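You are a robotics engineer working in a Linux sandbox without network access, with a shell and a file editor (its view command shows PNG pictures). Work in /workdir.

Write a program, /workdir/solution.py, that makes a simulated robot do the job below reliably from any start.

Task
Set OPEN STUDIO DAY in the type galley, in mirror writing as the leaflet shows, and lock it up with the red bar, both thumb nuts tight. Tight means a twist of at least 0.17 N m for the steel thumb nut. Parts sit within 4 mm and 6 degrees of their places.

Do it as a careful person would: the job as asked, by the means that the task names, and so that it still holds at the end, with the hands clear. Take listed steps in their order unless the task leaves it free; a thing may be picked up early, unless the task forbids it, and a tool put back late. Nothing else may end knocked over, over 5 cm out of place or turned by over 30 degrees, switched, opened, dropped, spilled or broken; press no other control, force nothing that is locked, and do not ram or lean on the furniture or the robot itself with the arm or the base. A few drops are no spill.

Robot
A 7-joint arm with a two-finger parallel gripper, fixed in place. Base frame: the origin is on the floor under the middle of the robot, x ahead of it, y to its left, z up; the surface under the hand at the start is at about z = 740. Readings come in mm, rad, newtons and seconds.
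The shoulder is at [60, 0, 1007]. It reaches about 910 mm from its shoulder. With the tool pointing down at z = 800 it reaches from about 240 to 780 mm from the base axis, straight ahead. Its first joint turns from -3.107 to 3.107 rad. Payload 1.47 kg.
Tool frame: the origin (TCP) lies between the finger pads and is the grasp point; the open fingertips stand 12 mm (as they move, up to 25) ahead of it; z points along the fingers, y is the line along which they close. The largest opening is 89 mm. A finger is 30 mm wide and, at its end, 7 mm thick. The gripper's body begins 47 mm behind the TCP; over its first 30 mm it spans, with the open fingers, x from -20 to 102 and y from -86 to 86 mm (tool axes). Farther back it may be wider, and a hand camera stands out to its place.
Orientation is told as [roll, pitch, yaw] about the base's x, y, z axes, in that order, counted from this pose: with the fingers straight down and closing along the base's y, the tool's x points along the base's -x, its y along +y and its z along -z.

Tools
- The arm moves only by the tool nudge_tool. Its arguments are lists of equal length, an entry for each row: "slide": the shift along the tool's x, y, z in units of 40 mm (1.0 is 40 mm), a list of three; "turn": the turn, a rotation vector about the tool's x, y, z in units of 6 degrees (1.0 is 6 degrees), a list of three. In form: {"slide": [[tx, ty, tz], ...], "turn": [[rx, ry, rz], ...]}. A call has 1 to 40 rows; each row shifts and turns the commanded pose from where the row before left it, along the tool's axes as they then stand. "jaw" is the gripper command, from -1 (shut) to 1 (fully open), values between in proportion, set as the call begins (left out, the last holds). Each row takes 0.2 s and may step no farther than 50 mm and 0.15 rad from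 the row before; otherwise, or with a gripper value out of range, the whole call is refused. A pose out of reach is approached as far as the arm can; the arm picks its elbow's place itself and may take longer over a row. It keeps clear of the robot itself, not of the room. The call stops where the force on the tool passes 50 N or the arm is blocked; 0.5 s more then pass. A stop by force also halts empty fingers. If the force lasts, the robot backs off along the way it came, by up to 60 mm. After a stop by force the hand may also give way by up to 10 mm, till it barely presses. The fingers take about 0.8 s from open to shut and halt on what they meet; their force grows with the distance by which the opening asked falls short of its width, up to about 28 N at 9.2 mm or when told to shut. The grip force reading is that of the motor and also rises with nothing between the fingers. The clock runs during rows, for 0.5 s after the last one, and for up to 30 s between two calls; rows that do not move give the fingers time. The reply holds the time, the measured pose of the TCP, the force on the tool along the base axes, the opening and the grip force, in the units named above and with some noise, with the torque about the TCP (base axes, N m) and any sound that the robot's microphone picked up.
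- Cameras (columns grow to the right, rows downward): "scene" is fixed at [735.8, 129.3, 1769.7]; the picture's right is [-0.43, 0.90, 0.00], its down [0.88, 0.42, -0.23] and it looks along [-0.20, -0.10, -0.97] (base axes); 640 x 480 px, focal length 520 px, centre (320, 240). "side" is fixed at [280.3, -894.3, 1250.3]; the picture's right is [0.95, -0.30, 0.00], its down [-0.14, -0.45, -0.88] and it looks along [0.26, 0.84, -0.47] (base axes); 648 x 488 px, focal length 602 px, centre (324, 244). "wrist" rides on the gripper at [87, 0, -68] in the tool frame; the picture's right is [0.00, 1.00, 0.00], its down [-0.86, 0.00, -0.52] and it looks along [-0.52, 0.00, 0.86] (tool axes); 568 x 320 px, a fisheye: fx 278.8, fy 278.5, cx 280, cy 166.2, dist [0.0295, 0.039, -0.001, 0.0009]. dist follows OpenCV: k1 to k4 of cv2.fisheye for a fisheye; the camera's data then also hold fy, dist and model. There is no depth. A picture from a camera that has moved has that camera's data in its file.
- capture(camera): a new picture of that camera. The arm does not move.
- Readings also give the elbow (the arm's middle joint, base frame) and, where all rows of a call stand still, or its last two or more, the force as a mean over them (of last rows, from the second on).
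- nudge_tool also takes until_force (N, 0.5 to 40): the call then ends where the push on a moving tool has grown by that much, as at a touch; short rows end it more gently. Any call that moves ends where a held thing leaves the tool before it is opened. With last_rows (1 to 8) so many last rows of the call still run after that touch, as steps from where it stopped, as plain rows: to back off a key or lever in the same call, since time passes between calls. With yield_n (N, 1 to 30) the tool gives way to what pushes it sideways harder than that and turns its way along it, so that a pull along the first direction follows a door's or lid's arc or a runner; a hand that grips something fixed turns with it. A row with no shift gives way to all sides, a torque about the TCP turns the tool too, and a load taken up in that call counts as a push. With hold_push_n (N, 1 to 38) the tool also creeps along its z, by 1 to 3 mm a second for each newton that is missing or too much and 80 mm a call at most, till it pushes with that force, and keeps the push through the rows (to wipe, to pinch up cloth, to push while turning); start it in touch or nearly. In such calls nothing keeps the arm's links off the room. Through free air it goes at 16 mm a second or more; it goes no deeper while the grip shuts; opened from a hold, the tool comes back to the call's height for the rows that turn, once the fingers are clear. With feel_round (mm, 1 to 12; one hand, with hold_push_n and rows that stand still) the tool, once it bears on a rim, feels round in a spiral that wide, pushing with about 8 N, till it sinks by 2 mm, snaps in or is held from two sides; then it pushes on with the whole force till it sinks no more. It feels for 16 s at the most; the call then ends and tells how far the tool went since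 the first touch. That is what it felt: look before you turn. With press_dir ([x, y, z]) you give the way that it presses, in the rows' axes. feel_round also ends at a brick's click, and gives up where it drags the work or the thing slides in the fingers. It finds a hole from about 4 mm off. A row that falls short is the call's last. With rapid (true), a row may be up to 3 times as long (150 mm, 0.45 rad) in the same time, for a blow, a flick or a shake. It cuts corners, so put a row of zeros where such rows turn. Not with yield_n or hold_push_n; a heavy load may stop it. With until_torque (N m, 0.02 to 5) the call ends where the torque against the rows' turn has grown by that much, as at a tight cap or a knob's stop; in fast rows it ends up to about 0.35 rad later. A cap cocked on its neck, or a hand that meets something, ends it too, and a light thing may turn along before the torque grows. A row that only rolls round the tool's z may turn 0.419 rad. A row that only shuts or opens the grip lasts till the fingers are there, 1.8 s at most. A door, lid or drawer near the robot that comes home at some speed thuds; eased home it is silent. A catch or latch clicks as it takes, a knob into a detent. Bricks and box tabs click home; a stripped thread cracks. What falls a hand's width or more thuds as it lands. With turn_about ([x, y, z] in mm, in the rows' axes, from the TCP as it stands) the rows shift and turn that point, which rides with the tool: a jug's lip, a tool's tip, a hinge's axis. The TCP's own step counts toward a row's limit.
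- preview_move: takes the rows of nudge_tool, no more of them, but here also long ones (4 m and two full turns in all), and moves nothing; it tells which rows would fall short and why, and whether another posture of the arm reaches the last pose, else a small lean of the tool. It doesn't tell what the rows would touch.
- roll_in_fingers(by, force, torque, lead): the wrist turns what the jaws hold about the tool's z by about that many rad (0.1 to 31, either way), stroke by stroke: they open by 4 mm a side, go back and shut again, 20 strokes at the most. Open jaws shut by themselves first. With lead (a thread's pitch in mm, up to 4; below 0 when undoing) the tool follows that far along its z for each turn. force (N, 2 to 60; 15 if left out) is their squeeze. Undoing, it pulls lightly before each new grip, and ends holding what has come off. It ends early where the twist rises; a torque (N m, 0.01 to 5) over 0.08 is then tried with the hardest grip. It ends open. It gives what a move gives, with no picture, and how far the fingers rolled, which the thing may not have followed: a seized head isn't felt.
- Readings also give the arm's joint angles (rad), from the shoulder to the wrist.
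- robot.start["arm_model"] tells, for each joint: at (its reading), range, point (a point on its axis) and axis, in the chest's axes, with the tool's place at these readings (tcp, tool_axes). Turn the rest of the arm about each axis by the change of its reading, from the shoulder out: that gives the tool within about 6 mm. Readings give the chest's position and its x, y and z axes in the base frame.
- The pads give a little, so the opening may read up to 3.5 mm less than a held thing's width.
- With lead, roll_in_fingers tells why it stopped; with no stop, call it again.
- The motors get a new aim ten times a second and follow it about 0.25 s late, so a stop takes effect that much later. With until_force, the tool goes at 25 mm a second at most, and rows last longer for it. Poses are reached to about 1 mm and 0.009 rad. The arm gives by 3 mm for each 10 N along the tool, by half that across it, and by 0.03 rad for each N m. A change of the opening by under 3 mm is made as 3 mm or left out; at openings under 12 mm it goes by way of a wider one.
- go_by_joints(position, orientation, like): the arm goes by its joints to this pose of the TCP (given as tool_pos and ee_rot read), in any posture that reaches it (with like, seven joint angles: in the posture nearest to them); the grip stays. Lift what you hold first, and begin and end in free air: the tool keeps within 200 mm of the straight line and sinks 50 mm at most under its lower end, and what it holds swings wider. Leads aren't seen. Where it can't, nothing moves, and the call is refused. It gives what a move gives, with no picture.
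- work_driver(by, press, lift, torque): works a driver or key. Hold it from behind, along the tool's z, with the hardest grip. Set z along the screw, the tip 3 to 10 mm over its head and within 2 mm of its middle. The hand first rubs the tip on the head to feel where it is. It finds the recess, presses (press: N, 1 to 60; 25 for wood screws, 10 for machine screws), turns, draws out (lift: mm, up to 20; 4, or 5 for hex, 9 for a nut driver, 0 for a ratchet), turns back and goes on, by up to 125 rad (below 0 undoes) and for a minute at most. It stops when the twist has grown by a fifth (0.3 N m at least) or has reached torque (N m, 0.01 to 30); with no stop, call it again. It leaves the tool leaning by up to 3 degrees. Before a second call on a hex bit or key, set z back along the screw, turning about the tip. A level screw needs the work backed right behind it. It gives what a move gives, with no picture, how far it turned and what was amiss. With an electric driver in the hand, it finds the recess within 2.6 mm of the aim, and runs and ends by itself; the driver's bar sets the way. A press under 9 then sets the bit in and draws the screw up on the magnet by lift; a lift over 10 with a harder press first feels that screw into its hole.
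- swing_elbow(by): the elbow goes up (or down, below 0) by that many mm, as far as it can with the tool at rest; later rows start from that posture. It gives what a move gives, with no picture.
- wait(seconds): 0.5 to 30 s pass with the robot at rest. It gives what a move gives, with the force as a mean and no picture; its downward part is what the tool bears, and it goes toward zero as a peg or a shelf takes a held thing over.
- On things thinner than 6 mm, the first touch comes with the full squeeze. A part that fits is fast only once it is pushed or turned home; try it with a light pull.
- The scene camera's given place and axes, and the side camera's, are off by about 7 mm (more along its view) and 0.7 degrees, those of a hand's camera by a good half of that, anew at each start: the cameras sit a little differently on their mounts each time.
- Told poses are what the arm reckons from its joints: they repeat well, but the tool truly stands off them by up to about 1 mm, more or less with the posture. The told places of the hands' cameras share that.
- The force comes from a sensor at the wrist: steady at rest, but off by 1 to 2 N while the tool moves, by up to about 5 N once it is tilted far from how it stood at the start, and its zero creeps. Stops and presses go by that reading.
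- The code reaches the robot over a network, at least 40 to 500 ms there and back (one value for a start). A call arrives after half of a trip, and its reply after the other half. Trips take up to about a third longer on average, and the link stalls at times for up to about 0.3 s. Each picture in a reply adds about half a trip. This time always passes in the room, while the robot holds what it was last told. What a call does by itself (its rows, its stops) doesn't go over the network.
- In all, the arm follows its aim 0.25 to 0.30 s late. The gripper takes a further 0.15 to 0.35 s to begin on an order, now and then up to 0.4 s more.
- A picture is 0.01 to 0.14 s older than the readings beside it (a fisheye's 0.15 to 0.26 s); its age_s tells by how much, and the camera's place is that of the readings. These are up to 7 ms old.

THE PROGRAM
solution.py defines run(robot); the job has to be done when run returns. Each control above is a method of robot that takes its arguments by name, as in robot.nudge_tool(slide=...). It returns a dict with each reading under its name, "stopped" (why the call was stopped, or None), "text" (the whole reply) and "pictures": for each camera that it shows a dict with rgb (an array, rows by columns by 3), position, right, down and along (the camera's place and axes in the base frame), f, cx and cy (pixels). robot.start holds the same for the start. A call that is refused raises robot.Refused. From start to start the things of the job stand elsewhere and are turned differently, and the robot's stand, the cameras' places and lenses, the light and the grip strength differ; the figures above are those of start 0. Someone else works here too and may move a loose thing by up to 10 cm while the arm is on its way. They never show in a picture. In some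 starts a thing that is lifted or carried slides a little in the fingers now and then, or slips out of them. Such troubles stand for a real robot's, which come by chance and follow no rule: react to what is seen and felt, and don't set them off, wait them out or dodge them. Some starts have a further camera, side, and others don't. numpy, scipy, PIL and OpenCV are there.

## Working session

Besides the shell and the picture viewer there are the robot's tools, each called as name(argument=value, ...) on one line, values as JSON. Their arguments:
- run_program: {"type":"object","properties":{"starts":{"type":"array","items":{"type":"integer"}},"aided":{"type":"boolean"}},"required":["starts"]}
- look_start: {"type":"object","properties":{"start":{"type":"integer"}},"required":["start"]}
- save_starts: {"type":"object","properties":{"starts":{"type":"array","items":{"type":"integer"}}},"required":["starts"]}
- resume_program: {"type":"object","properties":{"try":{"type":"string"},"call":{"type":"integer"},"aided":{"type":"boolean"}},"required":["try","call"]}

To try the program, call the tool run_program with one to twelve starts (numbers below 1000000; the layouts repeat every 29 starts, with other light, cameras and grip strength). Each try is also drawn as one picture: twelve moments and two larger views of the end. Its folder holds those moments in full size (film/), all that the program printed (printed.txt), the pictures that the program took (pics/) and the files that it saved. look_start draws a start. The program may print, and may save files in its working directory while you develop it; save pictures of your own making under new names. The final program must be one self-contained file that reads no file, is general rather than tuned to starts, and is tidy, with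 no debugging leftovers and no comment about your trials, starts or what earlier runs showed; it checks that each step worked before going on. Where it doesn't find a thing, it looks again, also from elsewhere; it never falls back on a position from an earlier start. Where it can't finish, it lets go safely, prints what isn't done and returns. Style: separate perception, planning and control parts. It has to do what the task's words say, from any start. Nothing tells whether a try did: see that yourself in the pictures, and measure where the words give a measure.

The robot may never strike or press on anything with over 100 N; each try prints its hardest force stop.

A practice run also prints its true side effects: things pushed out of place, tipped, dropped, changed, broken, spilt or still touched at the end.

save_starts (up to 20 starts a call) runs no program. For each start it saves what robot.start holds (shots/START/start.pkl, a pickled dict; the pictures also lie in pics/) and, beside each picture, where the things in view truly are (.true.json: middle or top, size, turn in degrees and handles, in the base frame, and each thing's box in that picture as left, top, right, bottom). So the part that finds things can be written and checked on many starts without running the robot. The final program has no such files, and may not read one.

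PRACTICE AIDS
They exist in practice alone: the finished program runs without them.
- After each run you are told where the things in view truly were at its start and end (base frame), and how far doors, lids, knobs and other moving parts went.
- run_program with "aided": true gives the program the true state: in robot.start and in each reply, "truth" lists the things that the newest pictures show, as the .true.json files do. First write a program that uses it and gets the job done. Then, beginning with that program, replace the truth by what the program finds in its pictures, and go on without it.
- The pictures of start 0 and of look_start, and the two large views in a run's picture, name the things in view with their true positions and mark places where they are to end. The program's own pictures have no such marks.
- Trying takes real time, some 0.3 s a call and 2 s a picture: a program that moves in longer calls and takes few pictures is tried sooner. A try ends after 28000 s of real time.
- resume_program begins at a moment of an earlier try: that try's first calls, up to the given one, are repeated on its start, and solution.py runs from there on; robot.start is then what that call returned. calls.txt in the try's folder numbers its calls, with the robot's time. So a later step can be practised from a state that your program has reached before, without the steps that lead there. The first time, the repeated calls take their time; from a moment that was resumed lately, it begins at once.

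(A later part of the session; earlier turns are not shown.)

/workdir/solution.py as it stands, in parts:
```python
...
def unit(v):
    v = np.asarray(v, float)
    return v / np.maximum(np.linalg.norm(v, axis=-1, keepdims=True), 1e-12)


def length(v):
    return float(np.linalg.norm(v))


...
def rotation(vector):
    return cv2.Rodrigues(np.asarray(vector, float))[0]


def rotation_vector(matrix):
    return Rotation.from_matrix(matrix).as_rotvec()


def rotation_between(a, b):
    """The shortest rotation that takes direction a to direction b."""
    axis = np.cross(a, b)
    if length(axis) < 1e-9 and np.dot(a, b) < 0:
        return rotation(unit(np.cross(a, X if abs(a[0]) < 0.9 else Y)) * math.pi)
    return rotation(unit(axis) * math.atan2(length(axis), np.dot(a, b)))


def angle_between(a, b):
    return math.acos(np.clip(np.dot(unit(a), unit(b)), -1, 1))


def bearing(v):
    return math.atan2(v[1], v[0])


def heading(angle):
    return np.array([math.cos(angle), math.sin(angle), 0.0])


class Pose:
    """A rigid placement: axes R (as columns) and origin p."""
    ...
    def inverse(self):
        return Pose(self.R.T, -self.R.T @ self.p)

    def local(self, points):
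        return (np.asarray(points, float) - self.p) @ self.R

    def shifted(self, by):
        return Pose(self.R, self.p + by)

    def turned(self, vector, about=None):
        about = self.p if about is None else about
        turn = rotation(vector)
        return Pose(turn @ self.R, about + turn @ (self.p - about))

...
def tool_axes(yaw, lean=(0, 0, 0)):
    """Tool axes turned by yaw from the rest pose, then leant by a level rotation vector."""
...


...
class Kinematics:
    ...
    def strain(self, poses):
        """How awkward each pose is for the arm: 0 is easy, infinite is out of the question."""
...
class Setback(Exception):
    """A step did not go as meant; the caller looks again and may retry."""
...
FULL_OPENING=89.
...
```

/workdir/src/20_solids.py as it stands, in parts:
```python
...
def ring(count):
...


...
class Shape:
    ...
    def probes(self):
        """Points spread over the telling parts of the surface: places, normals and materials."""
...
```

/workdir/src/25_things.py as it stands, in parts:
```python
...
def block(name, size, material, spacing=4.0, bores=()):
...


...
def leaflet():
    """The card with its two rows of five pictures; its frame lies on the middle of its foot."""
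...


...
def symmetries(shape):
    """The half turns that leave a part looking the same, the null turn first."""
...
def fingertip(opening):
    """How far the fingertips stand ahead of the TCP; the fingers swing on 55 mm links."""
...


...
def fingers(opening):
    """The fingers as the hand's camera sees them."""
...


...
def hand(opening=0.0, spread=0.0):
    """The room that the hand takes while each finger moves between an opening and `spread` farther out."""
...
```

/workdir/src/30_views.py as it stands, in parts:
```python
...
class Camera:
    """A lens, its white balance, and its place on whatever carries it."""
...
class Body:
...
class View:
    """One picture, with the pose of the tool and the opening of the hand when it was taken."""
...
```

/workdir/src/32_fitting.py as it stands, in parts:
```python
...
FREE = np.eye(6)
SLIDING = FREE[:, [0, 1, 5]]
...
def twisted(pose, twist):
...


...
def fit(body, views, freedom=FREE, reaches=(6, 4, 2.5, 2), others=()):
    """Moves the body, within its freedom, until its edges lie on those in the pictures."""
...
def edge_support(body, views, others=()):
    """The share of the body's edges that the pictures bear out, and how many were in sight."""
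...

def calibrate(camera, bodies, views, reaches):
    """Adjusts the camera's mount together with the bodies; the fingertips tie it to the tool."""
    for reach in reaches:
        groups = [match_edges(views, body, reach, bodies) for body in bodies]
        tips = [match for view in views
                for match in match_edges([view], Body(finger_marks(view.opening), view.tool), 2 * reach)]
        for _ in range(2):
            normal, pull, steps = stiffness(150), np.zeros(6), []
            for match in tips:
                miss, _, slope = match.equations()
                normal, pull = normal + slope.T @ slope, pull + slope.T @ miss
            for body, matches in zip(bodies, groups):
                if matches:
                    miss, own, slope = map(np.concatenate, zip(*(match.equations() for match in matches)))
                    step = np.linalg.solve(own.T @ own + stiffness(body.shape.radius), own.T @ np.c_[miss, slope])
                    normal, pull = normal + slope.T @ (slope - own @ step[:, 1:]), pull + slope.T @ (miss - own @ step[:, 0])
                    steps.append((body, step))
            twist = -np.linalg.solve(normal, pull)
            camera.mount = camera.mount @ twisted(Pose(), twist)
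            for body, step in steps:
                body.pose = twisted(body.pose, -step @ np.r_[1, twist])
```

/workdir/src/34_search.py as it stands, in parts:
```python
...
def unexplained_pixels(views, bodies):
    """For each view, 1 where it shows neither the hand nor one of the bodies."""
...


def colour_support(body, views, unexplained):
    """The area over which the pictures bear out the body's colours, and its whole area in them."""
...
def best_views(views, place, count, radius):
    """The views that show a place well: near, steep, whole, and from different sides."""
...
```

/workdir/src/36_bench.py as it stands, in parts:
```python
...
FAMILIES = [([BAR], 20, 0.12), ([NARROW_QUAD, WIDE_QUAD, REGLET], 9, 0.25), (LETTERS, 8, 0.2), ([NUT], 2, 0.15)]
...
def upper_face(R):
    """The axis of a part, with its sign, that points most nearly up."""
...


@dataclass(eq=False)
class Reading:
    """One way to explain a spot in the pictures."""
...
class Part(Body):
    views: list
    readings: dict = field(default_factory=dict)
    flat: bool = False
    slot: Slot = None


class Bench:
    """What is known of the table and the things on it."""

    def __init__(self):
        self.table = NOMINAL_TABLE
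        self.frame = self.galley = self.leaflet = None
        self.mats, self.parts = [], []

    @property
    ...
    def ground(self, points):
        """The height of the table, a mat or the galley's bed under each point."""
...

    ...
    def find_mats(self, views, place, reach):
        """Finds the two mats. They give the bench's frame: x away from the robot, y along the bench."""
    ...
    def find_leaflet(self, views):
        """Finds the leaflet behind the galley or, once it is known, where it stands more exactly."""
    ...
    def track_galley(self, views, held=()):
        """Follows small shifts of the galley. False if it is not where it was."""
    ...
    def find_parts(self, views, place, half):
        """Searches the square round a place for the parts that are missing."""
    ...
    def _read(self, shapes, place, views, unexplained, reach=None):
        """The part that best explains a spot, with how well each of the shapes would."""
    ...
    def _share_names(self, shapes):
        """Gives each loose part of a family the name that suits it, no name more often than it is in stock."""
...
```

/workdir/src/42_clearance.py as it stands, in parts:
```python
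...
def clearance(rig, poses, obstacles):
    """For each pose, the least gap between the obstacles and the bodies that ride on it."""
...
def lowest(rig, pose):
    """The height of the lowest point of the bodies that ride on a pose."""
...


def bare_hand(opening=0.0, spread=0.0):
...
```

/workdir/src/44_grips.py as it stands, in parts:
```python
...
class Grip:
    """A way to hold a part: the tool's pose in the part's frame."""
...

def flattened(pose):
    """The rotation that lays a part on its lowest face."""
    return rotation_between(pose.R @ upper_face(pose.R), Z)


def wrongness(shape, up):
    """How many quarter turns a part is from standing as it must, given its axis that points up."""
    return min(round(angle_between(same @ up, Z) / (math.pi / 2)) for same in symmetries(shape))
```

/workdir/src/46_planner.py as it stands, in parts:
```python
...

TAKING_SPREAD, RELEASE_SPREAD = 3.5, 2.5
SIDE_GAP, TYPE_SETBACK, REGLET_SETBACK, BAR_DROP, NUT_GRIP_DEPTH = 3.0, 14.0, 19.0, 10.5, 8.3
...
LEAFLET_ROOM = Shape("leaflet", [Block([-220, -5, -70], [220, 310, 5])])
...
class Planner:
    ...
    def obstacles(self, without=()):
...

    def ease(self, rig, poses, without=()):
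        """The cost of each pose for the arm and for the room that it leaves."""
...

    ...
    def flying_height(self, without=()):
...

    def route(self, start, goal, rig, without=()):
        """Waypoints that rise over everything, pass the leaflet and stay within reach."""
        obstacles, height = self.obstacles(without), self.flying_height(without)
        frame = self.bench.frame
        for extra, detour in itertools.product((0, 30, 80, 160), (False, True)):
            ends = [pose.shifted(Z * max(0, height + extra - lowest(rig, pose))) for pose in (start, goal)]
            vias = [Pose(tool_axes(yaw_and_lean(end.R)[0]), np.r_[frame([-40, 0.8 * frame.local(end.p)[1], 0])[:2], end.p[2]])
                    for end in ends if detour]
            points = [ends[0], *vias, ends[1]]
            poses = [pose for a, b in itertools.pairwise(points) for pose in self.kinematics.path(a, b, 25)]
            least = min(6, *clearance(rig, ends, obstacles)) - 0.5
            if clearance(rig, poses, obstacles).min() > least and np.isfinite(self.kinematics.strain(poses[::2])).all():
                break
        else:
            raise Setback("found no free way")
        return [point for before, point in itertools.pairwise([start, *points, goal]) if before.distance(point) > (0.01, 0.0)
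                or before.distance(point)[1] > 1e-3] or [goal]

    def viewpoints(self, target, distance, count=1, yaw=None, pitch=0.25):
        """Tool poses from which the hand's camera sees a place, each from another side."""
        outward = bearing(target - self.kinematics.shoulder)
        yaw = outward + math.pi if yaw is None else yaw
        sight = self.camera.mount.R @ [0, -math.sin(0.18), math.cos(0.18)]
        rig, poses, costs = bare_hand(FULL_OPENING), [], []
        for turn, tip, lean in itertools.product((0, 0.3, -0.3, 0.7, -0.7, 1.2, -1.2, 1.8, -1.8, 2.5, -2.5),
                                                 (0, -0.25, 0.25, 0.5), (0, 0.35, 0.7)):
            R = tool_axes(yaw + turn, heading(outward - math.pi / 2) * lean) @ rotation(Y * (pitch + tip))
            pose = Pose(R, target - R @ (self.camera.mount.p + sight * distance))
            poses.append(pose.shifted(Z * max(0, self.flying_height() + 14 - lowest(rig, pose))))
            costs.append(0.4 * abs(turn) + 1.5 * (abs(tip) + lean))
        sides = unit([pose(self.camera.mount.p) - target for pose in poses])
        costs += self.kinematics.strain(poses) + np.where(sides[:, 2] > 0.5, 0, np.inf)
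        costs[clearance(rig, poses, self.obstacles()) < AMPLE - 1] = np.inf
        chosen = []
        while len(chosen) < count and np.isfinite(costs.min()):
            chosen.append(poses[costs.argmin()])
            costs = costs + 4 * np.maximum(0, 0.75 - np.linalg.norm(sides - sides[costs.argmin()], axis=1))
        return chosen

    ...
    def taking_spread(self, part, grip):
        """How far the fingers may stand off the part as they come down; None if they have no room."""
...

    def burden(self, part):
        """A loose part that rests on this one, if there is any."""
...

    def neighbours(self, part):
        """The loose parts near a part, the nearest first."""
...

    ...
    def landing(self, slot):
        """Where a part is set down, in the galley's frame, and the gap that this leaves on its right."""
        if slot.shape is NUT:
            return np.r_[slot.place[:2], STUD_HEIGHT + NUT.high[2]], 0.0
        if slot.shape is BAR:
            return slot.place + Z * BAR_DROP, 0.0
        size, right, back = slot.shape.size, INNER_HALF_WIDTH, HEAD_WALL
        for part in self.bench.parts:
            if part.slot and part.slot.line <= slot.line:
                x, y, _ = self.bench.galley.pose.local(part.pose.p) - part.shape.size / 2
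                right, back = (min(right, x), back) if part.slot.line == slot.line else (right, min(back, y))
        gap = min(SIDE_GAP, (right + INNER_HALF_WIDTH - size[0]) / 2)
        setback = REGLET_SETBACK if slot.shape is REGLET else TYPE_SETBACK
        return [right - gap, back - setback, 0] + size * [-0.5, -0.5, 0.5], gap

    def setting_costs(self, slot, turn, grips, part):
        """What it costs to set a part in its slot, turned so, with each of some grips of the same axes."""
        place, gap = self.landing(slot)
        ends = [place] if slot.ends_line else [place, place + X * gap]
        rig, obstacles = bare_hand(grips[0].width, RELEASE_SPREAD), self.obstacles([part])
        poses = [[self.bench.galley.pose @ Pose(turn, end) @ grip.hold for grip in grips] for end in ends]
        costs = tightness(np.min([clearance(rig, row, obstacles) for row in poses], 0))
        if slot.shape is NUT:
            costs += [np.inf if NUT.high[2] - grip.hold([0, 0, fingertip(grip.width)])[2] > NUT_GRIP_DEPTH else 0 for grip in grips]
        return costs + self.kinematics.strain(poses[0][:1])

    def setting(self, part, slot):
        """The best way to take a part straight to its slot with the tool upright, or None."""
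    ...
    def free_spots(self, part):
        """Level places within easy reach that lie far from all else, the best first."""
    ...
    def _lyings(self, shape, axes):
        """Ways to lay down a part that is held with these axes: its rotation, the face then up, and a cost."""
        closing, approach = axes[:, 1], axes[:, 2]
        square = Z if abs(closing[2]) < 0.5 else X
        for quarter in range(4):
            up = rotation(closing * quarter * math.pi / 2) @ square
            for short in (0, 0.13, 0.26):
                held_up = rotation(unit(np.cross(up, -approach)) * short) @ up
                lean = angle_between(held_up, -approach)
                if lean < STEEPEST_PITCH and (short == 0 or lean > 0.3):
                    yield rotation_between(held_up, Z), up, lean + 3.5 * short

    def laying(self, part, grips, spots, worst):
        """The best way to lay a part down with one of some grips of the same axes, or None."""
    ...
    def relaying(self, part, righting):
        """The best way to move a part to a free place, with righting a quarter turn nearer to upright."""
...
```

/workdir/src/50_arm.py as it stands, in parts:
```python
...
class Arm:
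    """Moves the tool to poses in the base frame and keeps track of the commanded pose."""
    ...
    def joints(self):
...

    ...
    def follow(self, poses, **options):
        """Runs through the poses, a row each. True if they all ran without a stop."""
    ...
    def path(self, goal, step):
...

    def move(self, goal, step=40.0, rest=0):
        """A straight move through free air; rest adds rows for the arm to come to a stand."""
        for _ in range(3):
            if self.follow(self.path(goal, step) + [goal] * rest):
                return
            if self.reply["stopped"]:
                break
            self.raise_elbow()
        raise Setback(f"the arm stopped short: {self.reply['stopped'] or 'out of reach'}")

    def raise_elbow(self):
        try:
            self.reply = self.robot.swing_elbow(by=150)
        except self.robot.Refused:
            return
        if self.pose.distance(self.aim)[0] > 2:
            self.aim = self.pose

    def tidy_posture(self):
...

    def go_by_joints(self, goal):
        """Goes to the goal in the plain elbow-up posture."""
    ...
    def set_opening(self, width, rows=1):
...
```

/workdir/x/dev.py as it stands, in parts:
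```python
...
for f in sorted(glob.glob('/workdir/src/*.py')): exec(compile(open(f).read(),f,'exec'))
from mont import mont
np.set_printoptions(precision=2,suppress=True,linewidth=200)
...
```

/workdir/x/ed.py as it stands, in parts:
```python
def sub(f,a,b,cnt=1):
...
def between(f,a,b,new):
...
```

```bash
cd /workdir/x && python - <<'E'
from ed import *
sub('32_fitting.py','''def calibrate(camera''','''def refit(body, views, freedom, others, starts=((0,) * 6,)):
    """The best of the fits from some twists of a body, with the share and number of its edges borne out."""
    fits = []
    for twist in np.array(starts, float):
        trial = fit(Body(body.shape, twisted(body.pose, twist)), views, freedom, (8, 5, 3, 2), others)
        support, count = edge_support(trial, views, others)
        fits.append(((support - 0.3) * count - 0.04 * length(trial.pose.p - body.pose.p), trial.pose, support, count))
    return max(fits, key=lambda found: found[0])[1:]


def calibrate(camera''')
s=open('/workdir/src/36_bench.py').read().rstrip()+'''

    # ---- keeping track

    def confirm(self, part, views, held=()):
        """Fits a part to fresh views. False if they do not show it about where it was, None if they miss it."""
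        others = [thing for thing in (*self.things, *held) if thing is not part]
        along = np.r_[part.pose.R[:, 0], 0, 0, 0]
        starts = [along * by for by in (range(-48, 49, 6) if part.shape.radius > 60 and not part.slot else [0])]
        if part.flat:
            pose, edges, count = refit(part, views, SLIDING, others, starts)
        else:
            pose = refit(part, [*views, *part.views], FREE, others, starts)[0]
            edges, count = edge_support(Body(part.shape, pose), views, others)
        colour, area = colour_support(Body(part.shape, pose), views, unexplained_pixels(views, self._near(part, others)))
        log("confirm", part.name, part.flat, edges, count, colour / area, area, part.pose.distance(pose))
        if count < 20:
            return None
        if edges < (0.3 if part.slot else 0.42) or (part.shape is not NUT and area > 100 and colour < 0.15 * area):
            return False
        part.pose = pose
        return True

    @staticmethod
    def _near(part, bodies):
        return [body for body in bodies if body.shape is not LEAFLET and body.shape is not GALLEY
                and length(body.pose.p - part.pose.p) < body.shape.radius + part.shape.radius + 15]

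    def review(self, views, parts):
        """Brings those of some parts that the views show up to date, and forgets those that are gone."""
        for part in list(parts):
            near = [view for view in best_views(views, part.pose.p, 3, min(part.shape.radius, 30))
                    if length(view.pose.p - part.pose.p) < 380]
            if near and self.confirm(part, near) is False:
                self.parts.remove(part)

    def read_again(self, part, views):
        """Reads a part anew from near views; it is forgotten if they do not show it."""
        self.parts.remove(part)
        shapes = next(shapes for shapes, _, _ in FAMILIES if part.shape in shapes)
        found = self._read(shapes, part.pose.p, views, unexplained_pixels(views, self.things))
        if found:
            self.parts.append(found)
            self._share_names(shapes)

    def held_pose(self, part, view):
        """Where a picture shows a part that should be between the fingers; None if it does not."""
        x, y, z = view.tool.R.T
        none, others = np.zeros(3), [thing for thing in self.things if thing is not part]
        freedom = np.array([[*x, *none], [*z, *none], [*none, *y], [*none, *z]]).T
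        reach = range(-24, 25, 6) if part.shape.radius > 60 else [0]
        pose, edges, count = refit(part, [view], freedom, others, [freedom @ [by, 0, 0, 0] for by in reach])
        log("held", part.name, edges, count, view.tool.local(pose.p) - view.tool.local(part.pose.p), rotation_vector(pose.R @ part.pose.R.T) @ view.tool.R)
        if edges < 0.5:
            slides = itertools.product((0, -5, 5, -10, 10), (0, -4, 4, 8), (0, -0.2, 0.2, -0.4, 0.4), [0])
            pose, edges, count = refit(part, [view], freedom, others, [freedom @ slide for slide in slides])
            log("held again", part.name, edges, count, view.tool.local(pose.p) - view.tool.local(part.pose.p), rotation_vector(pose.R @ part.pose.R.T) @ view.tool.R)
        return pose if edges > 0.35 and count > 15 else None

    def offset(self, part):
        """How far a set part is from its place: a shift in the galley's frame, and an angle."""
        pose = self.galley.pose.inverse() @ part.pose
        if part.shape is NUT:
            return pose.p - part.slot.place, angle_between(pose.R[:, 2], Z)
        return pose.p - part.slot.place, min(length(rotation_vector(pose.R @ same)) for same in symmetries(part.shape))

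    def strays(self):
        """Loose parts that lie in the galley or lean into it."""
        def intrudes(part):
            x, y, _ = self.galley.pose.local(part.pose(part.shape.probes[0])).T
            return np.any((np.abs(x) < 104) & (np.abs(y) < 92))
        return [part for part in self.parts if not part.slot and intrudes(part)]


'''
open('/workdir/src/36_bench.py','w').write(s)
sub('36_bench.py','''    slot: Slot = None
''','''    slot: Slot = None

    @property
    def doubtful(self):
        """Whether the part should be seen from nearer before it is taken."""
        if min(length(view.pose.p - self.pose.p) for view in self.views) < 185:
            return False
        own = self.readings[self.name]
        rival = max((reading.score for reading in self.readings.values() if reading is not own), default=0)
        return not self.flat or wrongness(self.shape, upper_face(self.pose.R)) > 0 or own.edges < 0.6 or rival > 0.9 * own.score
''')
between('44_grips.py','def flattened',None,'')
sub('36_bench.py','''@dataclass(eq=False)
class Reading''','''def wrongness(shape, up):
    """How many quarter turns a part is from standing as it must, given its axis that points up."""
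    return min(round(angle_between(same @ up, Z) / (math.pi / 2)) for same in symmetries(shape))


@dataclass(eq=False)
class Reading''')
sub('46_planner.py','''            for short in (0, 0.13, 0.26):''','''            for short in (0, 0.13, 0.26) if shape.size @ np.abs(up) < 50 else ():''')
sub('46_planner.py','''        return [point for before, point in itertools.pairwise([start, *points, goal]) if before.distance(point) > (0.01, 0.0)
                or before.distance(point)[1] > 1e-3] or [goal]''','''        return [point for point, onward in itertools.pairwise([*points, goal])
                if max(point.distance(onward)) > 0.01 and max(point.distance(start)) > 0.01] + [goal]''')
sub('46_planner.py','rig, poses, costs = bare_hand(FULL_OPENING), [], []','rig, poses, costs = moving_hand(FULL_OPENING), [], []')
sub('46_planner.py','''        return costs + self.kinematics.strain(poses[0][:1])''','''        if slot.shape is BAR:
            costs += [2.0 * (grip.hold.local(BAR.corners)[:, 0].max() > 84) for grip in grips]
        return costs + self.kinematics.strain(poses[0][:1])''')
s=open('/workdir/src/42_clearance.py').read()+'''def moving_hand(widest):
    """The room that the hand takes at any opening up to the widest."""
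    return bare_hand(17, max(0, widest - 17) / 2)


'''
open('/workdir/src/42_clearance.py','w').write(s)
s=open('/workdir/src/46_planner.py').read().rstrip()+'''

    # ---- strokes with the shut fingers, and the turning of the nuts

    def stroke(self, tips, way, pushed):
        """Tool poses that lead the shut fingers' broad face through some points, or None; it faces `way`."""
        options = []
        for half_turn in (0, math.pi):
            R = tool_axes(bearing(way) + math.pi / 2 + half_turn)
            poses = [Pose(R, tip - way * SHUT_HALF_THICKNESS + Z * fingertip(0)) for tip in tips]
            cost = (self.ease(bare_hand(), poses[:1])[0] + self.ease(bare_hand(), poses, pushed).max())
            options.append((cost, poses))
        return [poses for cost, poses in sorted(options, key=lambda option: option[0]) if np.isfinite(cost)]

    def closing_stroke(self, part):
        """Strokes that push a set part, and what stands behind it, up to the head of the galley."""
        galley, size = self.bench.galley.pose, part.shape.size
        x, y, _ = galley.local(part.pose.p)
        x, height = np.clip(x, 19 - INNER_HALF_WIDTH, INNER_HALF_WIDTH - 19), max(6, size[2] - 9.5)
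        front = min(galley.local(other.corners)[:, 1].min() for other in self.bench.parts if other.slot)
        tips = galley([[x, front - 4, height], [x, part.slot.place[1] - size[1] / 2 + 1.2, height]])
        return self.stroke(tips, galley.R[:, 1], [other for other in self.bench.parts if other.slot])

    def tipping_stroke(self, part):
        """Strokes that roll a long part from its side onto its foot."""
        size, up, strokes = part.shape.size, upper_face(part.pose.R), []
        high, broad = size @ np.abs(up), size @ np.abs(np.cross(up, X))
        things = [body for body in self.bench.things if body is not part]
        for way in (side * unit(np.cross(Z, part.pose.R[:, 0])) for side in (1, -1)):
            pivot, arm = part.pose.p + way * broad / 2 - Z * high / 2, Z * (high - 3) - way * broad
            room = Body(block("room", (size[0] + 10, broad + 2 * high + 10, 4), PLAIN), Pose())
            floor = Pose(rotation(Z * bearing(part.pose.R[:, 0])), pivot + way * (high - broad / 2) + Z * 3)
            if clearance([room], [floor], things)[0] > 0 and np.ptp(self.bench.ground(floor(room.shape.corners))) == 0:
                turns = np.linspace(0, math.atan2(broad, high) + 0.4, 14)
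                tips = [pivot + arm - 4 * way, *(pivot + rotation(np.cross(Z, way) * turn) @ arm for turn in turns)]
                strokes += self.stroke(tips, way, [part])
        return strokes

    def free_arc(self, slot):
        """The yaw at which to begin each screwing stroke on a stud, and the stroke's angle."""
        top = self.bench.galley.pose(slot.place) + Z * (NUT.high[2] + fingertip(2 * NUT_RADIUS))
        yaws = bearing(top - self.kinematics.shoulder) + math.pi - np.linspace(-2.7, 2.7, 37)
        poses = [Pose(tool_axes(yaw), top) for yaw in yaws]
        free = np.isfinite(self.kinematics.strain(poses))
        free &= clearance(bare_hand(2 * NUT_RADIUS, 7), poses, [Body(LEAFLET_ROOM, self.bench.leaflet.pose)]) > 8
        arcs = [(last - first, -abs(first + last - 36), first) for first in range(37)
                for last in range(first + 4, min(first + 18, 37)) if free[first:last + 1].all()]
        if not arcs:
            raise Setback("there is no room to turn the nut")
        steps, _, first = max(arcs)
        return yaws[first], steps * (yaws[0] - yaws[1])


'''
s=s.replace('TAKING_SPREAD, RELEASE_SPREAD = 3.5, 2.5','TAKING_SPREAD, RELEASE_SPREAD, SHUT_HALF_THICKNESS = 3.5, 2.5, 6.2')
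open('/workdir/src/46_planner.py','w').write(s)
between('50_arm.py','    def raise_elbow','    def raise_elbow','''    def settle(self, goal, points=((0, 0, 0),), within=0.4):
        """Moves to the goal and works off what the joints' friction leaves at some points of the tool's frame."""
        self.move(goal, step=15, rest=1)
        for _ in range(4):
            miss = goal(points) - self.pose(points)
            log("  settle", goal.p - self.pose.p, rotation_vector(goal.R @ self.pose.R.T))
            if np.abs(miss[:, :2]).max() < within and np.abs(miss[:, 2]).max() < 1.0:
                break
            turn = rotation_vector(goal.R @ self.pose.R.T)
            if not self.follow([self.aim.shifted(0.7 * (goal.p - self.pose.p)).turned(0.7 * turn)] * 2):
                break

    def probe(self, shift, force, step=2.0):
        """Moves by a shift unless the tool touches something. True if it went all the way."""
        return self.follow(self.path(self.aim.shifted(shift), step), until_force=force)

    def roll(self, by, **options):
        self.reply = self.robot.roll_in_fingers(by=by, **options)
        self.aim = self.pose
        return self.reply["fingers rolled"]

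''')
sub('50_arm.py','''    def move(self, goal, step=40.0, rest=0):''','''    def move(self, goal, step=40.0, rest=0, **options):''')
sub('50_arm.py','''+ [goal] * rest):''','''+ [goal] * rest, **options):''')
E
cat > ../src/52_scout.py <<'E'
# =============================================================================
# Control: looking
# =============================================================================

LOOKING_OPENING = 20.0

# Sweeps over the bench: the camera's distance, and rows of (depth, pitch, places along the bench).
SURVEY = 255, [(-90, 0.2, (-400, -200, 0, 200, 400)), (110, 0.35, (400, 200, 0, -200, -400))]
NEAR_SURVEY = 215, [(-150, 0.4, range(-480, 481, 160)), (0, 0.4, range(480, -481, -160)),
                    (150, 0.4, range(-480, 481, 160)), (270, 0.5, (480, 320, -320, -480))]


class Scout:
    """Takes pictures and keeps the model of the bench true to them."""

    def __init__(self, robot, arm, bench):
        self.robot, self.arm, self.bench = robot, arm, bench
        self.camera = Camera(robot.start["pictures"]["wrist"], arm.pose)
        self.planner = Planner(bench, arm.kinematics, self.camera)

    def look(self):
        picture = self.robot.capture(camera="wrist")["pictures"]["wrist"]
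        return View(self.camera, picture, self.arm.pose, self.arm.opening)

    def fly(self, goal, opening):
        """Takes the empty hand to a pose, and sets its opening once it is up."""
        arm = self.arm
        rise = self.planner.flying_height() - lowest(moving_hand(arm.opening), arm.aim)
        if rise > 0.5:
            arm.move(arm.aim.shifted(Z * rise), step=20)
        arm.tidy_posture()
        if abs(arm.opening - opening) > 1.5:
            arm.set_opening(opening)
        for pose in self.planner.route(arm.aim, goal, moving_hand(opening)):
            arm.move(pose, rest=pose is goal)

    def look_at(self, place, distance, count=1, **preference):
        views = []
        for pose in self.planner.viewpoints(place, distance, count, **preference):
            self.fly(pose, LOOKING_OPENING)
            views.append(self.look())
        return views

    def sweep(self, distance, rows):
        frame = self.bench.frame
        facing = bearing(frame.R[:, 0]) + math.pi
        return [view for depth, pitch, places in rows for along in places
                for view in self.look_at(frame([depth, along, 0]), distance, yaw=facing + along / 1250, pitch=pitch)]

    def find_bench(self):
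        """Finds the mats and the leaflet, and gives the view from above that shows them."""
        arm, bench = self.arm, self.bench
        picture = self.robot.start["pictures"]["scene"]
        fixed = Camera(picture, Pose())
        for aside in (0.9, -0.9, 0):
            if bench.find_mats([View(fixed, picture)], (450, 0), 620):
                bench.find_leaflet([View(fixed, picture)])
                self._go_high(self.planner.viewpoints(bench.frame.p, 490, yaw=bearing(bench.frame.R[:, 0]) + math.pi, pitch=0.27)[0])
                overview = self.look()
                if bench.find_mats([overview], bench.frame.p, 400):
                    return overview
            self._go_high(Pose(tool_axes(aside + math.pi), heading(aside) * 330 + Z * 1120))
            picture = self.robot.capture(camera="scene")["pictures"]["scene"]
        raise Setback("the mats are not to be seen")

    def _go_high(self, goal):
        arm = self.arm
        arm.move(arm.aim.shifted(Z * max(0, 1090 - arm.aim.p[2])))
        try:
            arm.go_by_joints(goal)
        except self.robot.Refused:
            pass
        arm.move(goal, rest=1)

    def survey(self):
        """Finds everything, and calibrates the hand's camera on the way."""
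        bench = self.bench
        views = [self.find_bench(), *self.sweep(*SURVEY)]
        if not bench.find_galley(views, bench.frame.p, 170):
            self.find_galley()
        bench.calibrate(self.camera, views, (6, 4, 3, 2))
        bench.find_leaflet(best_views(views, bench.leaflet.pose([0, 65, 0]), 4, 60))
        bench.find_parts(views, bench.frame.p, 620)
        bench.calibrate(self.camera, views, (3, 2, 2, 1.5))

    def find_galley(self):
        bench = self.bench
        place = bench.galley.pose.p if bench.galley else bench.frame.p
        for distance, reach in ((300, 130), (400, 260)):
            if bench.find_galley(self.look_at(place, distance, 3), place, reach):
                return
        raise Setback("the galley is not to be seen")

    def search(self, place=None):
        """Looks for missing parts: round a place, then over the bench, then from nearer."""
        bench = self.bench
        if place is not None:
            place = np.r_[place[:2], bench.table + 15]
            self._update(self.look_at(place, 230, 3), place, 190)
        for sweep in (SURVEY, NEAR_SURVEY):
            if bench.missing:
                self._update(self.sweep(*sweep), bench.frame.p, 620)

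    def _update(self, views, place, half):
        bench = self.bench
        if length(bench.galley.pose.p - place) < half + 80 and not bench.track_galley(views):
            self.find_galley()
        bench.review(views, [part for part in bench.parts if length(part.pose.p - place) < half])
        bench.find_parts(views, place, half)

    def inspect(self, part):
        """Reads a part again from near by."""
        views = self.look_at(part.pose.p, 165, 3)
        self.bench.read_again(part, views)
        if part.name in self.bench.missing:
            self.search(part.pose.p)

    def check_forme(self, count=1):
        """Looks at the galley from above and brings it and what is set in it up to date."""
        bench = self.bench
        views = self.look_at(bench.galley.pose.p, 225, count, pitch=0.4, yaw=None)
        if not bench.track_galley(views):
            self.find_galley()
            views = self.look_at(bench.galley.pose.p, 225, count, pitch=0.4)
        bench.review(views, [part for part in bench.parts if part.slot])


E
cat > ../src/54_hand.py <<'E'
# =============================================================================
# Control: handling the parts
# =============================================================================

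STANDOFF, HOVER, TOUCH, PUSH = 42.0, 29.0, 3.0, 3.2
NUT_TORQUE, NUT_LEAD = 0.28, 1.2


class Hand:
    """Takes, carries, sets and pushes parts, and checks each step by sight and touch."""

    def __init__(self, arm, scout):
        self.arm, self.scout, self.bench, self.planner = arm, scout, scout.bench, scout.planner
        self.part = self.grip = None

    # ---- taking and carrying

    def take(self, part, grip):
        arm, planner = self.arm, self.planner
        opening = grip.width + 2 * (planner.taking_spread(part, grip) or TAKING_SPREAD)
        self.scout.fly(part.pose @ grip.hold @ Pose(None, -STANDOFF * Z), opening)
        expected = part.pose
        if not self.bench.confirm(part, [self.scout.look()]):
            self.bench.parts.remove(part)
            raise Setback(f"the {part.name} is not where it was", expected.p)
        if length(part.pose.p - expected.p) > 5 or planner.taking_spread(part, grip) is None:
            raise Setback(f"the {part.name} has shifted")
        goal = part.pose @ grip.hold
        arm.settle(goal @ Pose(None, -(STANDOFF - 12) * Z), within=0.6)
        if not arm.probe(goal.R[:, 2] * (STANDOFF - 12), 4, step=3):
            self._miss(part, "the fingers met something on the way down")
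        arm.follow([arm.aim])
        hold = part.pose.inverse() @ arm.pose
        arm.set_opening(0)
        log("gripped", part.name, arm.opening, grip.width, arm.force)
        if abs(arm.opening - grip.width + 0.5) > 2.6:
            arm.set_opening(max(opening, arm.opening + 5))
            self._miss(part, f"the fingers did not close on the {part.name} as they should")
        self.part, self.grip = part, Grip(self._centred(hold, grip.hold), arm.opening)
        self._track()

    @staticmethod
    def _centred(hold, planned):
        """The hold once the closing fingers have squared the part and drawn it to their middle."""
        R = rotation_between(hold.R[:, 1], planned.R[:, 1]) @ hold.R
        return Pose(R, hold.p - R[:, 1] * (hold.p @ R[:, 1]))

    def _miss(self, part, why):
        self.arm.move(self.arm.aim @ Pose(None, -STANDOFF * Z), step=10)
        self.bench.parts.remove(part)
        raise Setback(why, part.pose.p)

    def _track(self):
        """Moves the model of the held part with the tool, or gives it up if it has left the fingers."""
        part = self.part
        if self.arm.opening < self.grip.width - 3 or "left" in (self.arm.reply["stopped"] or ""):
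            self.part = None
            self.bench.parts.remove(part)
            raise Setback(f"the {part.name} slipped out", self.arm.pose.p)
        part.pose = self.arm.pose @ self.grip.hold.inverse()

    def carry(self, goal):
        """Takes the held part to a pose."""
        rig = [*bare_hand(self.grip.width), Body(self.part.shape, self.grip.hold.inverse())]
        route = self.planner.route(self.arm.aim, goal @ self.grip.hold, rig, [self.part])
        for pose in route:
            try:
                self.arm.move(pose, step=12 if length((pose.p - self.arm.aim.p)[:2]) < 1 else 30, rest=pose is route[-1])
            finally:
                self._track()

    def look_in_hand(self):
        """Measures how the part now sits in the fingers."""
        view = self.scout.look()
        pose = self.bench.held_pose(self.part, view)
        if pose is None:
            raise Setback(f"the {self.part.name} does not sit in the fingers as it should")
        self.part.pose, self.grip.hold = pose, pose.inverse() @ view.tool
        return view

    def lower(self, by, step=2.0):
        """Lowers the held part until it touches. True if it did."""
        touched = not self.arm.probe(-Z * by, TOUCH, step)
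        self._track()
        return touched

    def release(self, spread):
        self.arm.set_opening(self.grip.width + 2 * spread + 0.6)
        self.part = None
        self.arm.move(self.arm.aim @ Pose(None, -STANDOFF * Z), step=10, rest=1)

    # ---- laying a part down

    def lay_down(self, goal):
        """Lays the held part down on the bench, and finds it again there."""
        part = self.part
        self.carry(goal.shifted(Z * 12))
        try:
            self.look_in_hand()
        except Setback:
            pass
        rig = bare_hand(self.grip.width, 5)
        if clearance(rig, [goal @ self.grip.hold], self.planner.obstacles([part]))[0] > 0:
            self.arm.move(goal.shifted(Z * 12) @ self.grip.hold, step=10)
        self.lower(20)
        self.release(5)
        self.bench.parts.remove(part)
        self.scout.search(part.pose.p)

    def let_go(self):
        """Frees the hand of what it holds, on a free place if there is one."""
        part, planner = self.part, self.planner
        plan = planner.laying(part, [self.grip], planner.free_spots(part), 2)
        if plan:
            return self.lay_down(plan.goal)
        self.lower(120)
        self.release(5)
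        self.bench.parts.remove(part)
        self.scout.search(part.pose.p)

    # ---- setting a part in the galley

    def _aim_over(self, slot, turn, height, bias):
        """Holds the part over its landing place, as seen afresh. Gives the place and the gap beside it."""
        bench, part = self.bench, self.part

        def hover(place):
            return bench.galley.pose @ Pose(turn, np.r_[place[:2] + bias, height + part.shape.high[2]])

        self.carry(hover(self.planner.landing(slot)[0])) if not np.any(bias) else self.arm.move(
            hover(self.planner.landing(slot)[0]) @ self.grip.hold, step=8, rest=1)
        self._track()
        view = self.look_in_hand()
        if not bench.track_galley([view]):
            raise Setback("the galley has been moved", bench.galley.pose.p)
        place, gap = self.planner.landing(slot)
        if not np.isfinite(self._room(slot, turn)):
            raise Setback(f"the {part.name} has slid too far in the fingers")
        self.arm.settle(hover(place) @ self.grip.hold, self.grip.hold.local(part.shape.corners), 0.35)
        self._track()
        return place, gap

    def _room(self, slot, turn):
        place, gap = self.planner.landing(slot)
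        poses = [self.bench.galley.pose @ Pose(turn, place + X * gap * share) @ self.grip.hold for share in (0, 1 - slot.ends_line)]
        least = clearance(bare_hand(self.grip.width, RELEASE_SPREAD), poses, self.planner.obstacles([self.part])).min()
        log("room", least)
        return 0 if least > -0.3 else np.inf

    def _height(self):
        """How high the held part's foot is over the galley's bed."""
        return self.bench.galley.pose.local(self.part.pose.p)[2] - self.part.shape.high[2]

    def _seat(self, part, slot, place, turn):
        part.slot, part.flat, part.pose = slot, True, self.bench.galley.pose @ Pose(turn, place)

    def set_type(self, slot, turn):
        """Sets a letter, quad or reglet a little short of its line, close against what stands to its right."""
        part, bias = self.part, np.zeros(2)
        for attempt in range(6):
            place, gap = self._aim_over(slot, turn, HOVER, bias)
            self.lower(self._height() + 2.0)
            log("down", part.name, self._height(), self.bench.galley.pose.local(part.pose.p) - place, gap, self.arm.reply["stopped"])
            if self._height() < 2.5:
                break
            on_wall = self._height() < WALL_HEIGHT + 1.5 and slot.ends_line
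            side = (-1) ** attempt * (attempt + 1) if slot.shape is REGLET else 1 if on_wall else -1
            bias = bias + [0.8 * side + 1e-3, 0]
        else:
            raise Setback(f"the {part.name} does not go down into the galley")
        if not slot.ends_line:
            self.arm.move(self.arm.aim.shifted(Z * 0.8))
            self.arm.probe(self.bench.galley.pose.R[:, 0] * (gap - bias[0] + 1.0), PUSH - 0.5, step=0.6)
            self._track()
            log("packed", self.bench.galley.pose.local(part.pose.p) - place, self.arm.force, self.arm.reply["stopped"])
        place[:2] = self.bench.galley.pose.local(part.pose.p)[:2]
        self.release(RELEASE_SPREAD)
        self._seat(part, slot, place, turn)
        view = self.scout.look()
        self.bench.track_galley([view])
        self.bench.review([view], [other for other in self.bench.parts if other.slot and other.slot.line == slot.line])
        log("set", part.name, *(self.bench.offset(part) if part in self.bench.parts else ["LOST"]))

    def _thread(self, slot, turn, reach):
        """Lowers the held part over the studs until its foot is at a height or it bears on something."""
        for bias in [np.zeros(2), *(ring(4)[:, :2] * 0.8), *(ring(6)[:, :2] * 1.5)]:
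            self._aim_over(slot, turn, STUD_HEIGHT + 6, bias)
            self.lower(self._height() - reach, 1.2)
            log("thread", self._height(), self.bench.galley.pose.local(self.part.pose.p) - slot.place, self.arm.reply["stopped"])
            yield self._height()

    def set_bar(self, slot, turn):
        part = self.part
        if not any(height < BAR_DROP + 3 for height in self._thread(slot, turn, BAR_DROP)):
            raise Setback("the red bar does not go over the studs")
        self.release(RELEASE_SPREAD)
        self._seat(part, slot, slot.place, turn)

    def screw_on(self, slot):
        """Sets the held nut on its stud and turns it until it is tight."""
        arm, part, galley = self.arm, self.part, self.bench.galley
        yaw, stroke = self.planner.free_arc(slot)
        turn = galley.pose.R.T @ tool_axes(yaw) @ self.grip.hold.R.T
        turn = rotation_between(turn[:, 2], Z) @ turn
        next(self._thread(slot, turn, STUD_HEIGHT - 4))
        self.part, total = None, 0.0
        self._seat(part, slot, slot.place, turn)
        while total < 60:
            total += arm.roll(stroke, force=15, torque=NUT_TORQUE, lead=NUT_LEAD)
            log("rolled", total, arm.reply["stopped"], self.bench.galley.pose.local(arm.pose.p), arm.joints[6], arm.opening, arm.reply["wrist_torque"])
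            if arm.reply["stopped"]:
                break
            rise = max(0, STUD_HEIGHT - BAR.size[2] - total * NUT_LEAD / math.tau)
            tips = self.bench.galley.pose(slot.place) + Z * (rise + NUT.high[2] - 7.5)
            arm.move(Pose(tool_axes(yaw), tips + Z * fingertip(2 * NUT_RADIUS)), rest=1)
        arm.move(arm.aim.shifted(Z * STANDOFF), step=10)

    # ---- strokes with the shut fingers

    def _begin_stroke(self, strokes):
        if not strokes:
            raise Setback("there is no room for the fingers")
        start = strokes[0][0]
        self.scout.fly(start.shifted(Z * 28), 0)
        self.arm.settle(start.shifted(Z * 24), within=0.6)
        if not self.arm.probe(-Z * 24, 4, step=3):
            self.arm.move(start.shifted(Z * STANDOFF), step=10)
            raise Setback("the fingers met something on the way down", start.p)
        return strokes[0]

    def close_up(self, part):
        """Pushes a set part, and the line behind it, up toward the head of the galley."""
        arm, bench = self.arm, self.bench
        start, end = self._begin_stroke(self.planner.closing_stroke(part))
        way, far = unit(end.p - start.p), length(end.p - start.p)
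        if far < 5 or arm.probe(way * (far - 4), PUSH):
            arm.probe(way * min(far, 4), PUSH, step=0.6)
        log("pushed", part.name, (end.p - arm.pose.p) @ way, arm.force, arm.reply["stopped"])
        arm.move(arm.aim.shifted(-3 * way), step=3)
        for other in bench.parts:
            if other is part or (other.slot and other.slot.line < part.slot.line):
                place = bench.galley.pose.local(other.pose.p)
                other.pose = other.pose.shifted(bench.galley.pose.R[:, 1] * (other.slot.place[1] - place[1]))

    def tip_over(self, part, strokes):
        """Rolls a long part onto its foot with the shut fingertips."""
        self.arm.follow(self._begin_stroke(strokes)[1:], until_force=5)
        self.arm.move(self.arm.aim.shifted(Z * STANDOFF), step=10)
        self.bench.parts.remove(part)
        self.scout.search(part.pose.p)


E
cat > ../src/56_job.py <<'E'
# =============================================================================
# Control: the job
# =============================================================================

MOST_STEPS, MOST_STEPS_PER_SLOT = 200, 16


class Job:
    """Fills the slots in the leaflet's order, always going by what is seen now."""

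    def __init__(self, robot):
        self.robot, self.arm, self.bench = robot, Arm(robot), Bench()
        self.scout = Scout(robot, self.arm, self.bench)
        self.planner, self.hand = self.scout.planner, Hand(self.arm, self.scout)
        self.closed_lines = set()

    def open_slots(self):
        filled = [part.slot for part in self.bench.parts]
        return [slot for slot in SLOTS if slot not in filled]

    def run(self):
        self.scout.survey()
        if self.bench.missing:
            self.scout.search()
        self.work()

    def work(self):
        steps, setback = collections.Counter(), None
        while self.open_slots():
            slot = self.open_slots()[0]
            steps[slot] += 1
            if steps[slot] > MOST_STEPS_PER_SLOT:
                return
            try:
                if setback:
                    self.recover(*setback.args)
                setback = None
                self.advance(slot)
            except Setback as trouble:
                print(f"Setback: {trouble.args[0]}.")
                setback = trouble
        self.scout.check_forme(2)

    def recover(self, _why, place=None):
        if self.hand.part:
            self.hand.let_go()
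        if place is not None:
            self.scout.search(place)

    def advance(self, slot):
        """Takes one step toward filling a slot."""
        bench = self.bench
        if slot.shape is not REGLET and slot.line > 0 and slot.line - 1 not in self.closed_lines and slot.shape is not NUT:
            return self.close_up(slot.line - 1)
        loose = [part for part in bench.parts if part.shape is slot.shape and not part.slot]
        if not loose:
            return self.scout.search()
        strays = bench.strays()
        part = max(loose, key=lambda part: (part in strays, bench.frame.local(part.pose.p)[1]))
        hindrance = self.planner.burden(part) or next((stray for stray in strays if stray is not part), None)
        if (hindrance or part).doubtful:
            return self.scout.inspect(hindrance or part)
        plan = None if hindrance else self.planner.setting(part, slot)
        if plan is None:
            return self.rearrange(hindrance or part)
        turn = bench.galley.pose.R.T @ plan.goal.R
        log("== slot", SLOTS.index(slot), part.name, part.pose.p, plan.cost)
        self.hand.take(part, plan.grip)
        if slot.shape is NUT:
            self.hand.screw_on(slot)
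        elif slot.shape is BAR:
            self.hand.set_bar(slot, turn)
            self.scout.check_forme()
        else:
            self.hand.set_type(slot, turn)

    def rearrange(self, part):
        """Rights a part, or brings it to a free place, or else clears a neighbour away from it."""
        planner, wrong = self.planner, wrongness(part.shape, upper_face(part.pose.R))
        log("== rearrange", part.name, part.pose.p, wrong, part.flat)
        if wrong and part.flat and part.shape in (REGLET, BAR):
            strokes = planner.tipping_stroke(part)
            if strokes:
                return self.hand.tip_over(part, strokes)
        plans = itertools.chain((planner.relaying(part, righting) for righting in ([1, 0] if wrong else [0])),
                                (planner.relaying(other, 0) for other in planner.neighbours(part)))
        plan = next(filter(None, plans), None)
        if plan is None:
            self.bench.parts.remove(part)
            raise Setback(f"found no grip on the {part.name}", part.pose.p)
        self.hand.take(plan.part, plan.grip)
        self.hand.lay_down(plan.goal)

    def close_up(self, line):
        """Pushes the lines that are set up to the head, and checks that they are there."""
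        bench = self.bench
        for part in [part for part in bench.parts if part.slot and part.slot.line == line]:
            self.hand.close_up(part)
        self.scout.check_forme()
        offsets = [bench.offset(part) for part in bench.parts if part.slot]
        log("closed", [(part.name, *bench.offset(part)) for part in bench.parts if part.slot])
        if all(abs(shift[1]) < 2.0 for shift, _ in offsets):
            self.closed_lines.add(line)


def run(robot):
    Job(robot).run()
E
cat > dbg.py <<'E'


# ---- development only
import pickle, time, traceback
np.set_printoptions(precision=2,suppress=True,linewidth=220)
def _f(x):
    if isinstance(x,(float,np.floating)): return f'{x:.3f}' if abs(x)<0.2 else f'{x:.2f}'
    if isinstance(x,np.ndarray): return '['+' '.join(_f(float(v)) for v in x.ravel())+']'
    if isinstance(x,(tuple,list)): return '('+' '.join(_f(v) for v in x)+')'
    return str(x)[:70]
_L=open('log.txt','w'); _S=dict(n=0,job=None,calls=0,t=time.time())
def log(*a):
    j=_S['job']; _L.write(f"{_S['calls']} {j.arm.reply['clock'] if j else 0:.0f} "+' '.join(_f(x) for x in a)+'\n'); _L.flush()
_print=print
def print(*a): _print(*a); log('PRINT',*a)
class _Robot:
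    def __init__(s,r): s.r=r; s.start=r.start; s.Refused=r.Refused; s.last=None
    def __getattr__(s,n):
        def f(**k):
            _S['calls']+=1
            try: o=getattr(s.r,n)(**k)
            except s.Refused as e: _S['calls']-=1; log('REFUSED',n,str(e)[:70],str(e)[70:140]); raise
            if n=='capture': s.last=o
            if o.get('stopped') and 'force on the tool changed' not in o['stopped']: log('STOP',n,o['stopped'][:70],o['stopped'][70:140],o['stopped'][140:])
            for key in o:
                if key not in _KEYS: log('KEY',key,o[key])
            return o
        return f
_KEYS={'stopped','clock','tool_pos','ee_rot','force','mean force','wrist_torque','gripper_width','grip_force','joint angles','elbow','chest position','chest axes','fingers rolled','strokes','text','pictures','truth','taken'}
def _state():
    j=_S['job']; B=j.bench; t=lambda b:(b.name,b.pose.R,b.pose.p)
    return dict(parts=[(*t(p),p.flat,SLOTS.index(p.slot) if p.slot else None) for p in B.parts],galley=B.galley and t(B.galley),leaflet=B.leaflet and t(B.leaflet),mats=[t(m) for m in B.mats],
        table=B.table,frame=B.frame and (B.frame.R,B.frame.p),mount=(j.scout.camera.mount.R,j.scout.camera.mount.p),closed=set(j.closed_lines),calls=_S['calls'])
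_look=Scout.look
def look(s):
    v=_look(s); o=s.robot.last; _S['n']+=1; pic=dict(o['pictures']['wrist']); pic['rgb']=cv2.imencode('.png',pic['rgb'])[1]
    pickle.dump(dict(pic=pic,tool=(v.tool.R,v.tool.p),opening=v.opening,balance=s.camera.balance,truth=o.get('truth'),state=_state()),open(f"v{_S['n']:03d}.pkl",'wb')); log('view',_S['n']); return v
Scout.look=look
_work=Job.work
def work(s):
    B=s.bench; log('SURVEY table',B.table,'mount',s.scout.camera.mount.p,'missing',dict(B.missing),'real',time.time()-_S['t'])
    _work(s)
    for p in B.parts: log('END',p.name,*(B.offset(p) if p.slot else ['loose']))
Job.work=work
_init=Job.__init__
def init(s,r): _init(s,r); _S['job']=s
Job.__init__=init
_run=run
def run(robot):
    try: _run(_Robot(robot))
    except Exception: log('CRASH'); _L.write(traceback.format_exc()); _L.flush(); _print(traceback.format_exc()[-600:])
    log('DONE real',time.time()-_S['t'],'cpu',time.process_time())
E
sed -i 's/^from mont import mont/from mont import mont\ndef log(*a): pass/' dev.py
cat > ../build.sh <<'E'
cd /workdir; cat src/*.py x/dbg.py $1 > solution.py; python -m pyflakes solution.py 2>/dev/null | head; python -c "import ast;ast.parse(open('solution.py').read())"
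E
bash ../build.sh; python p1.py 19 | head -16
```

```text
== 19
  O ['set c0.8 dx-3.0 tipz7.1 sp9'] None 0.1
  P ['set c1.1 dx-6.0 tipz5.6 sp9'] None 0.1
  E ['set c1.0 dx-7.5 tipz5.6 sp9'] None 0.1
  N ['set c0.8 dx-3.0 tipz8.6 sp9'] None 0.1
  narrow quad ['set c1.0 dx0.0 tipz5.6 sp9'] None 0.1Traceback (most recent call last):
  File "/workdir/x/p1.py", line 15, in <module>
    part.pose=Pose(flattened(pl.goal)@pl.goal.R,pl.goal.p); part.pose.p[2]=B.ground(part.pose.p)+rest_height(part.shape,part.pose.R)
                   ^^^^^^^^^
NameError: name 'flattened' is not defined
```

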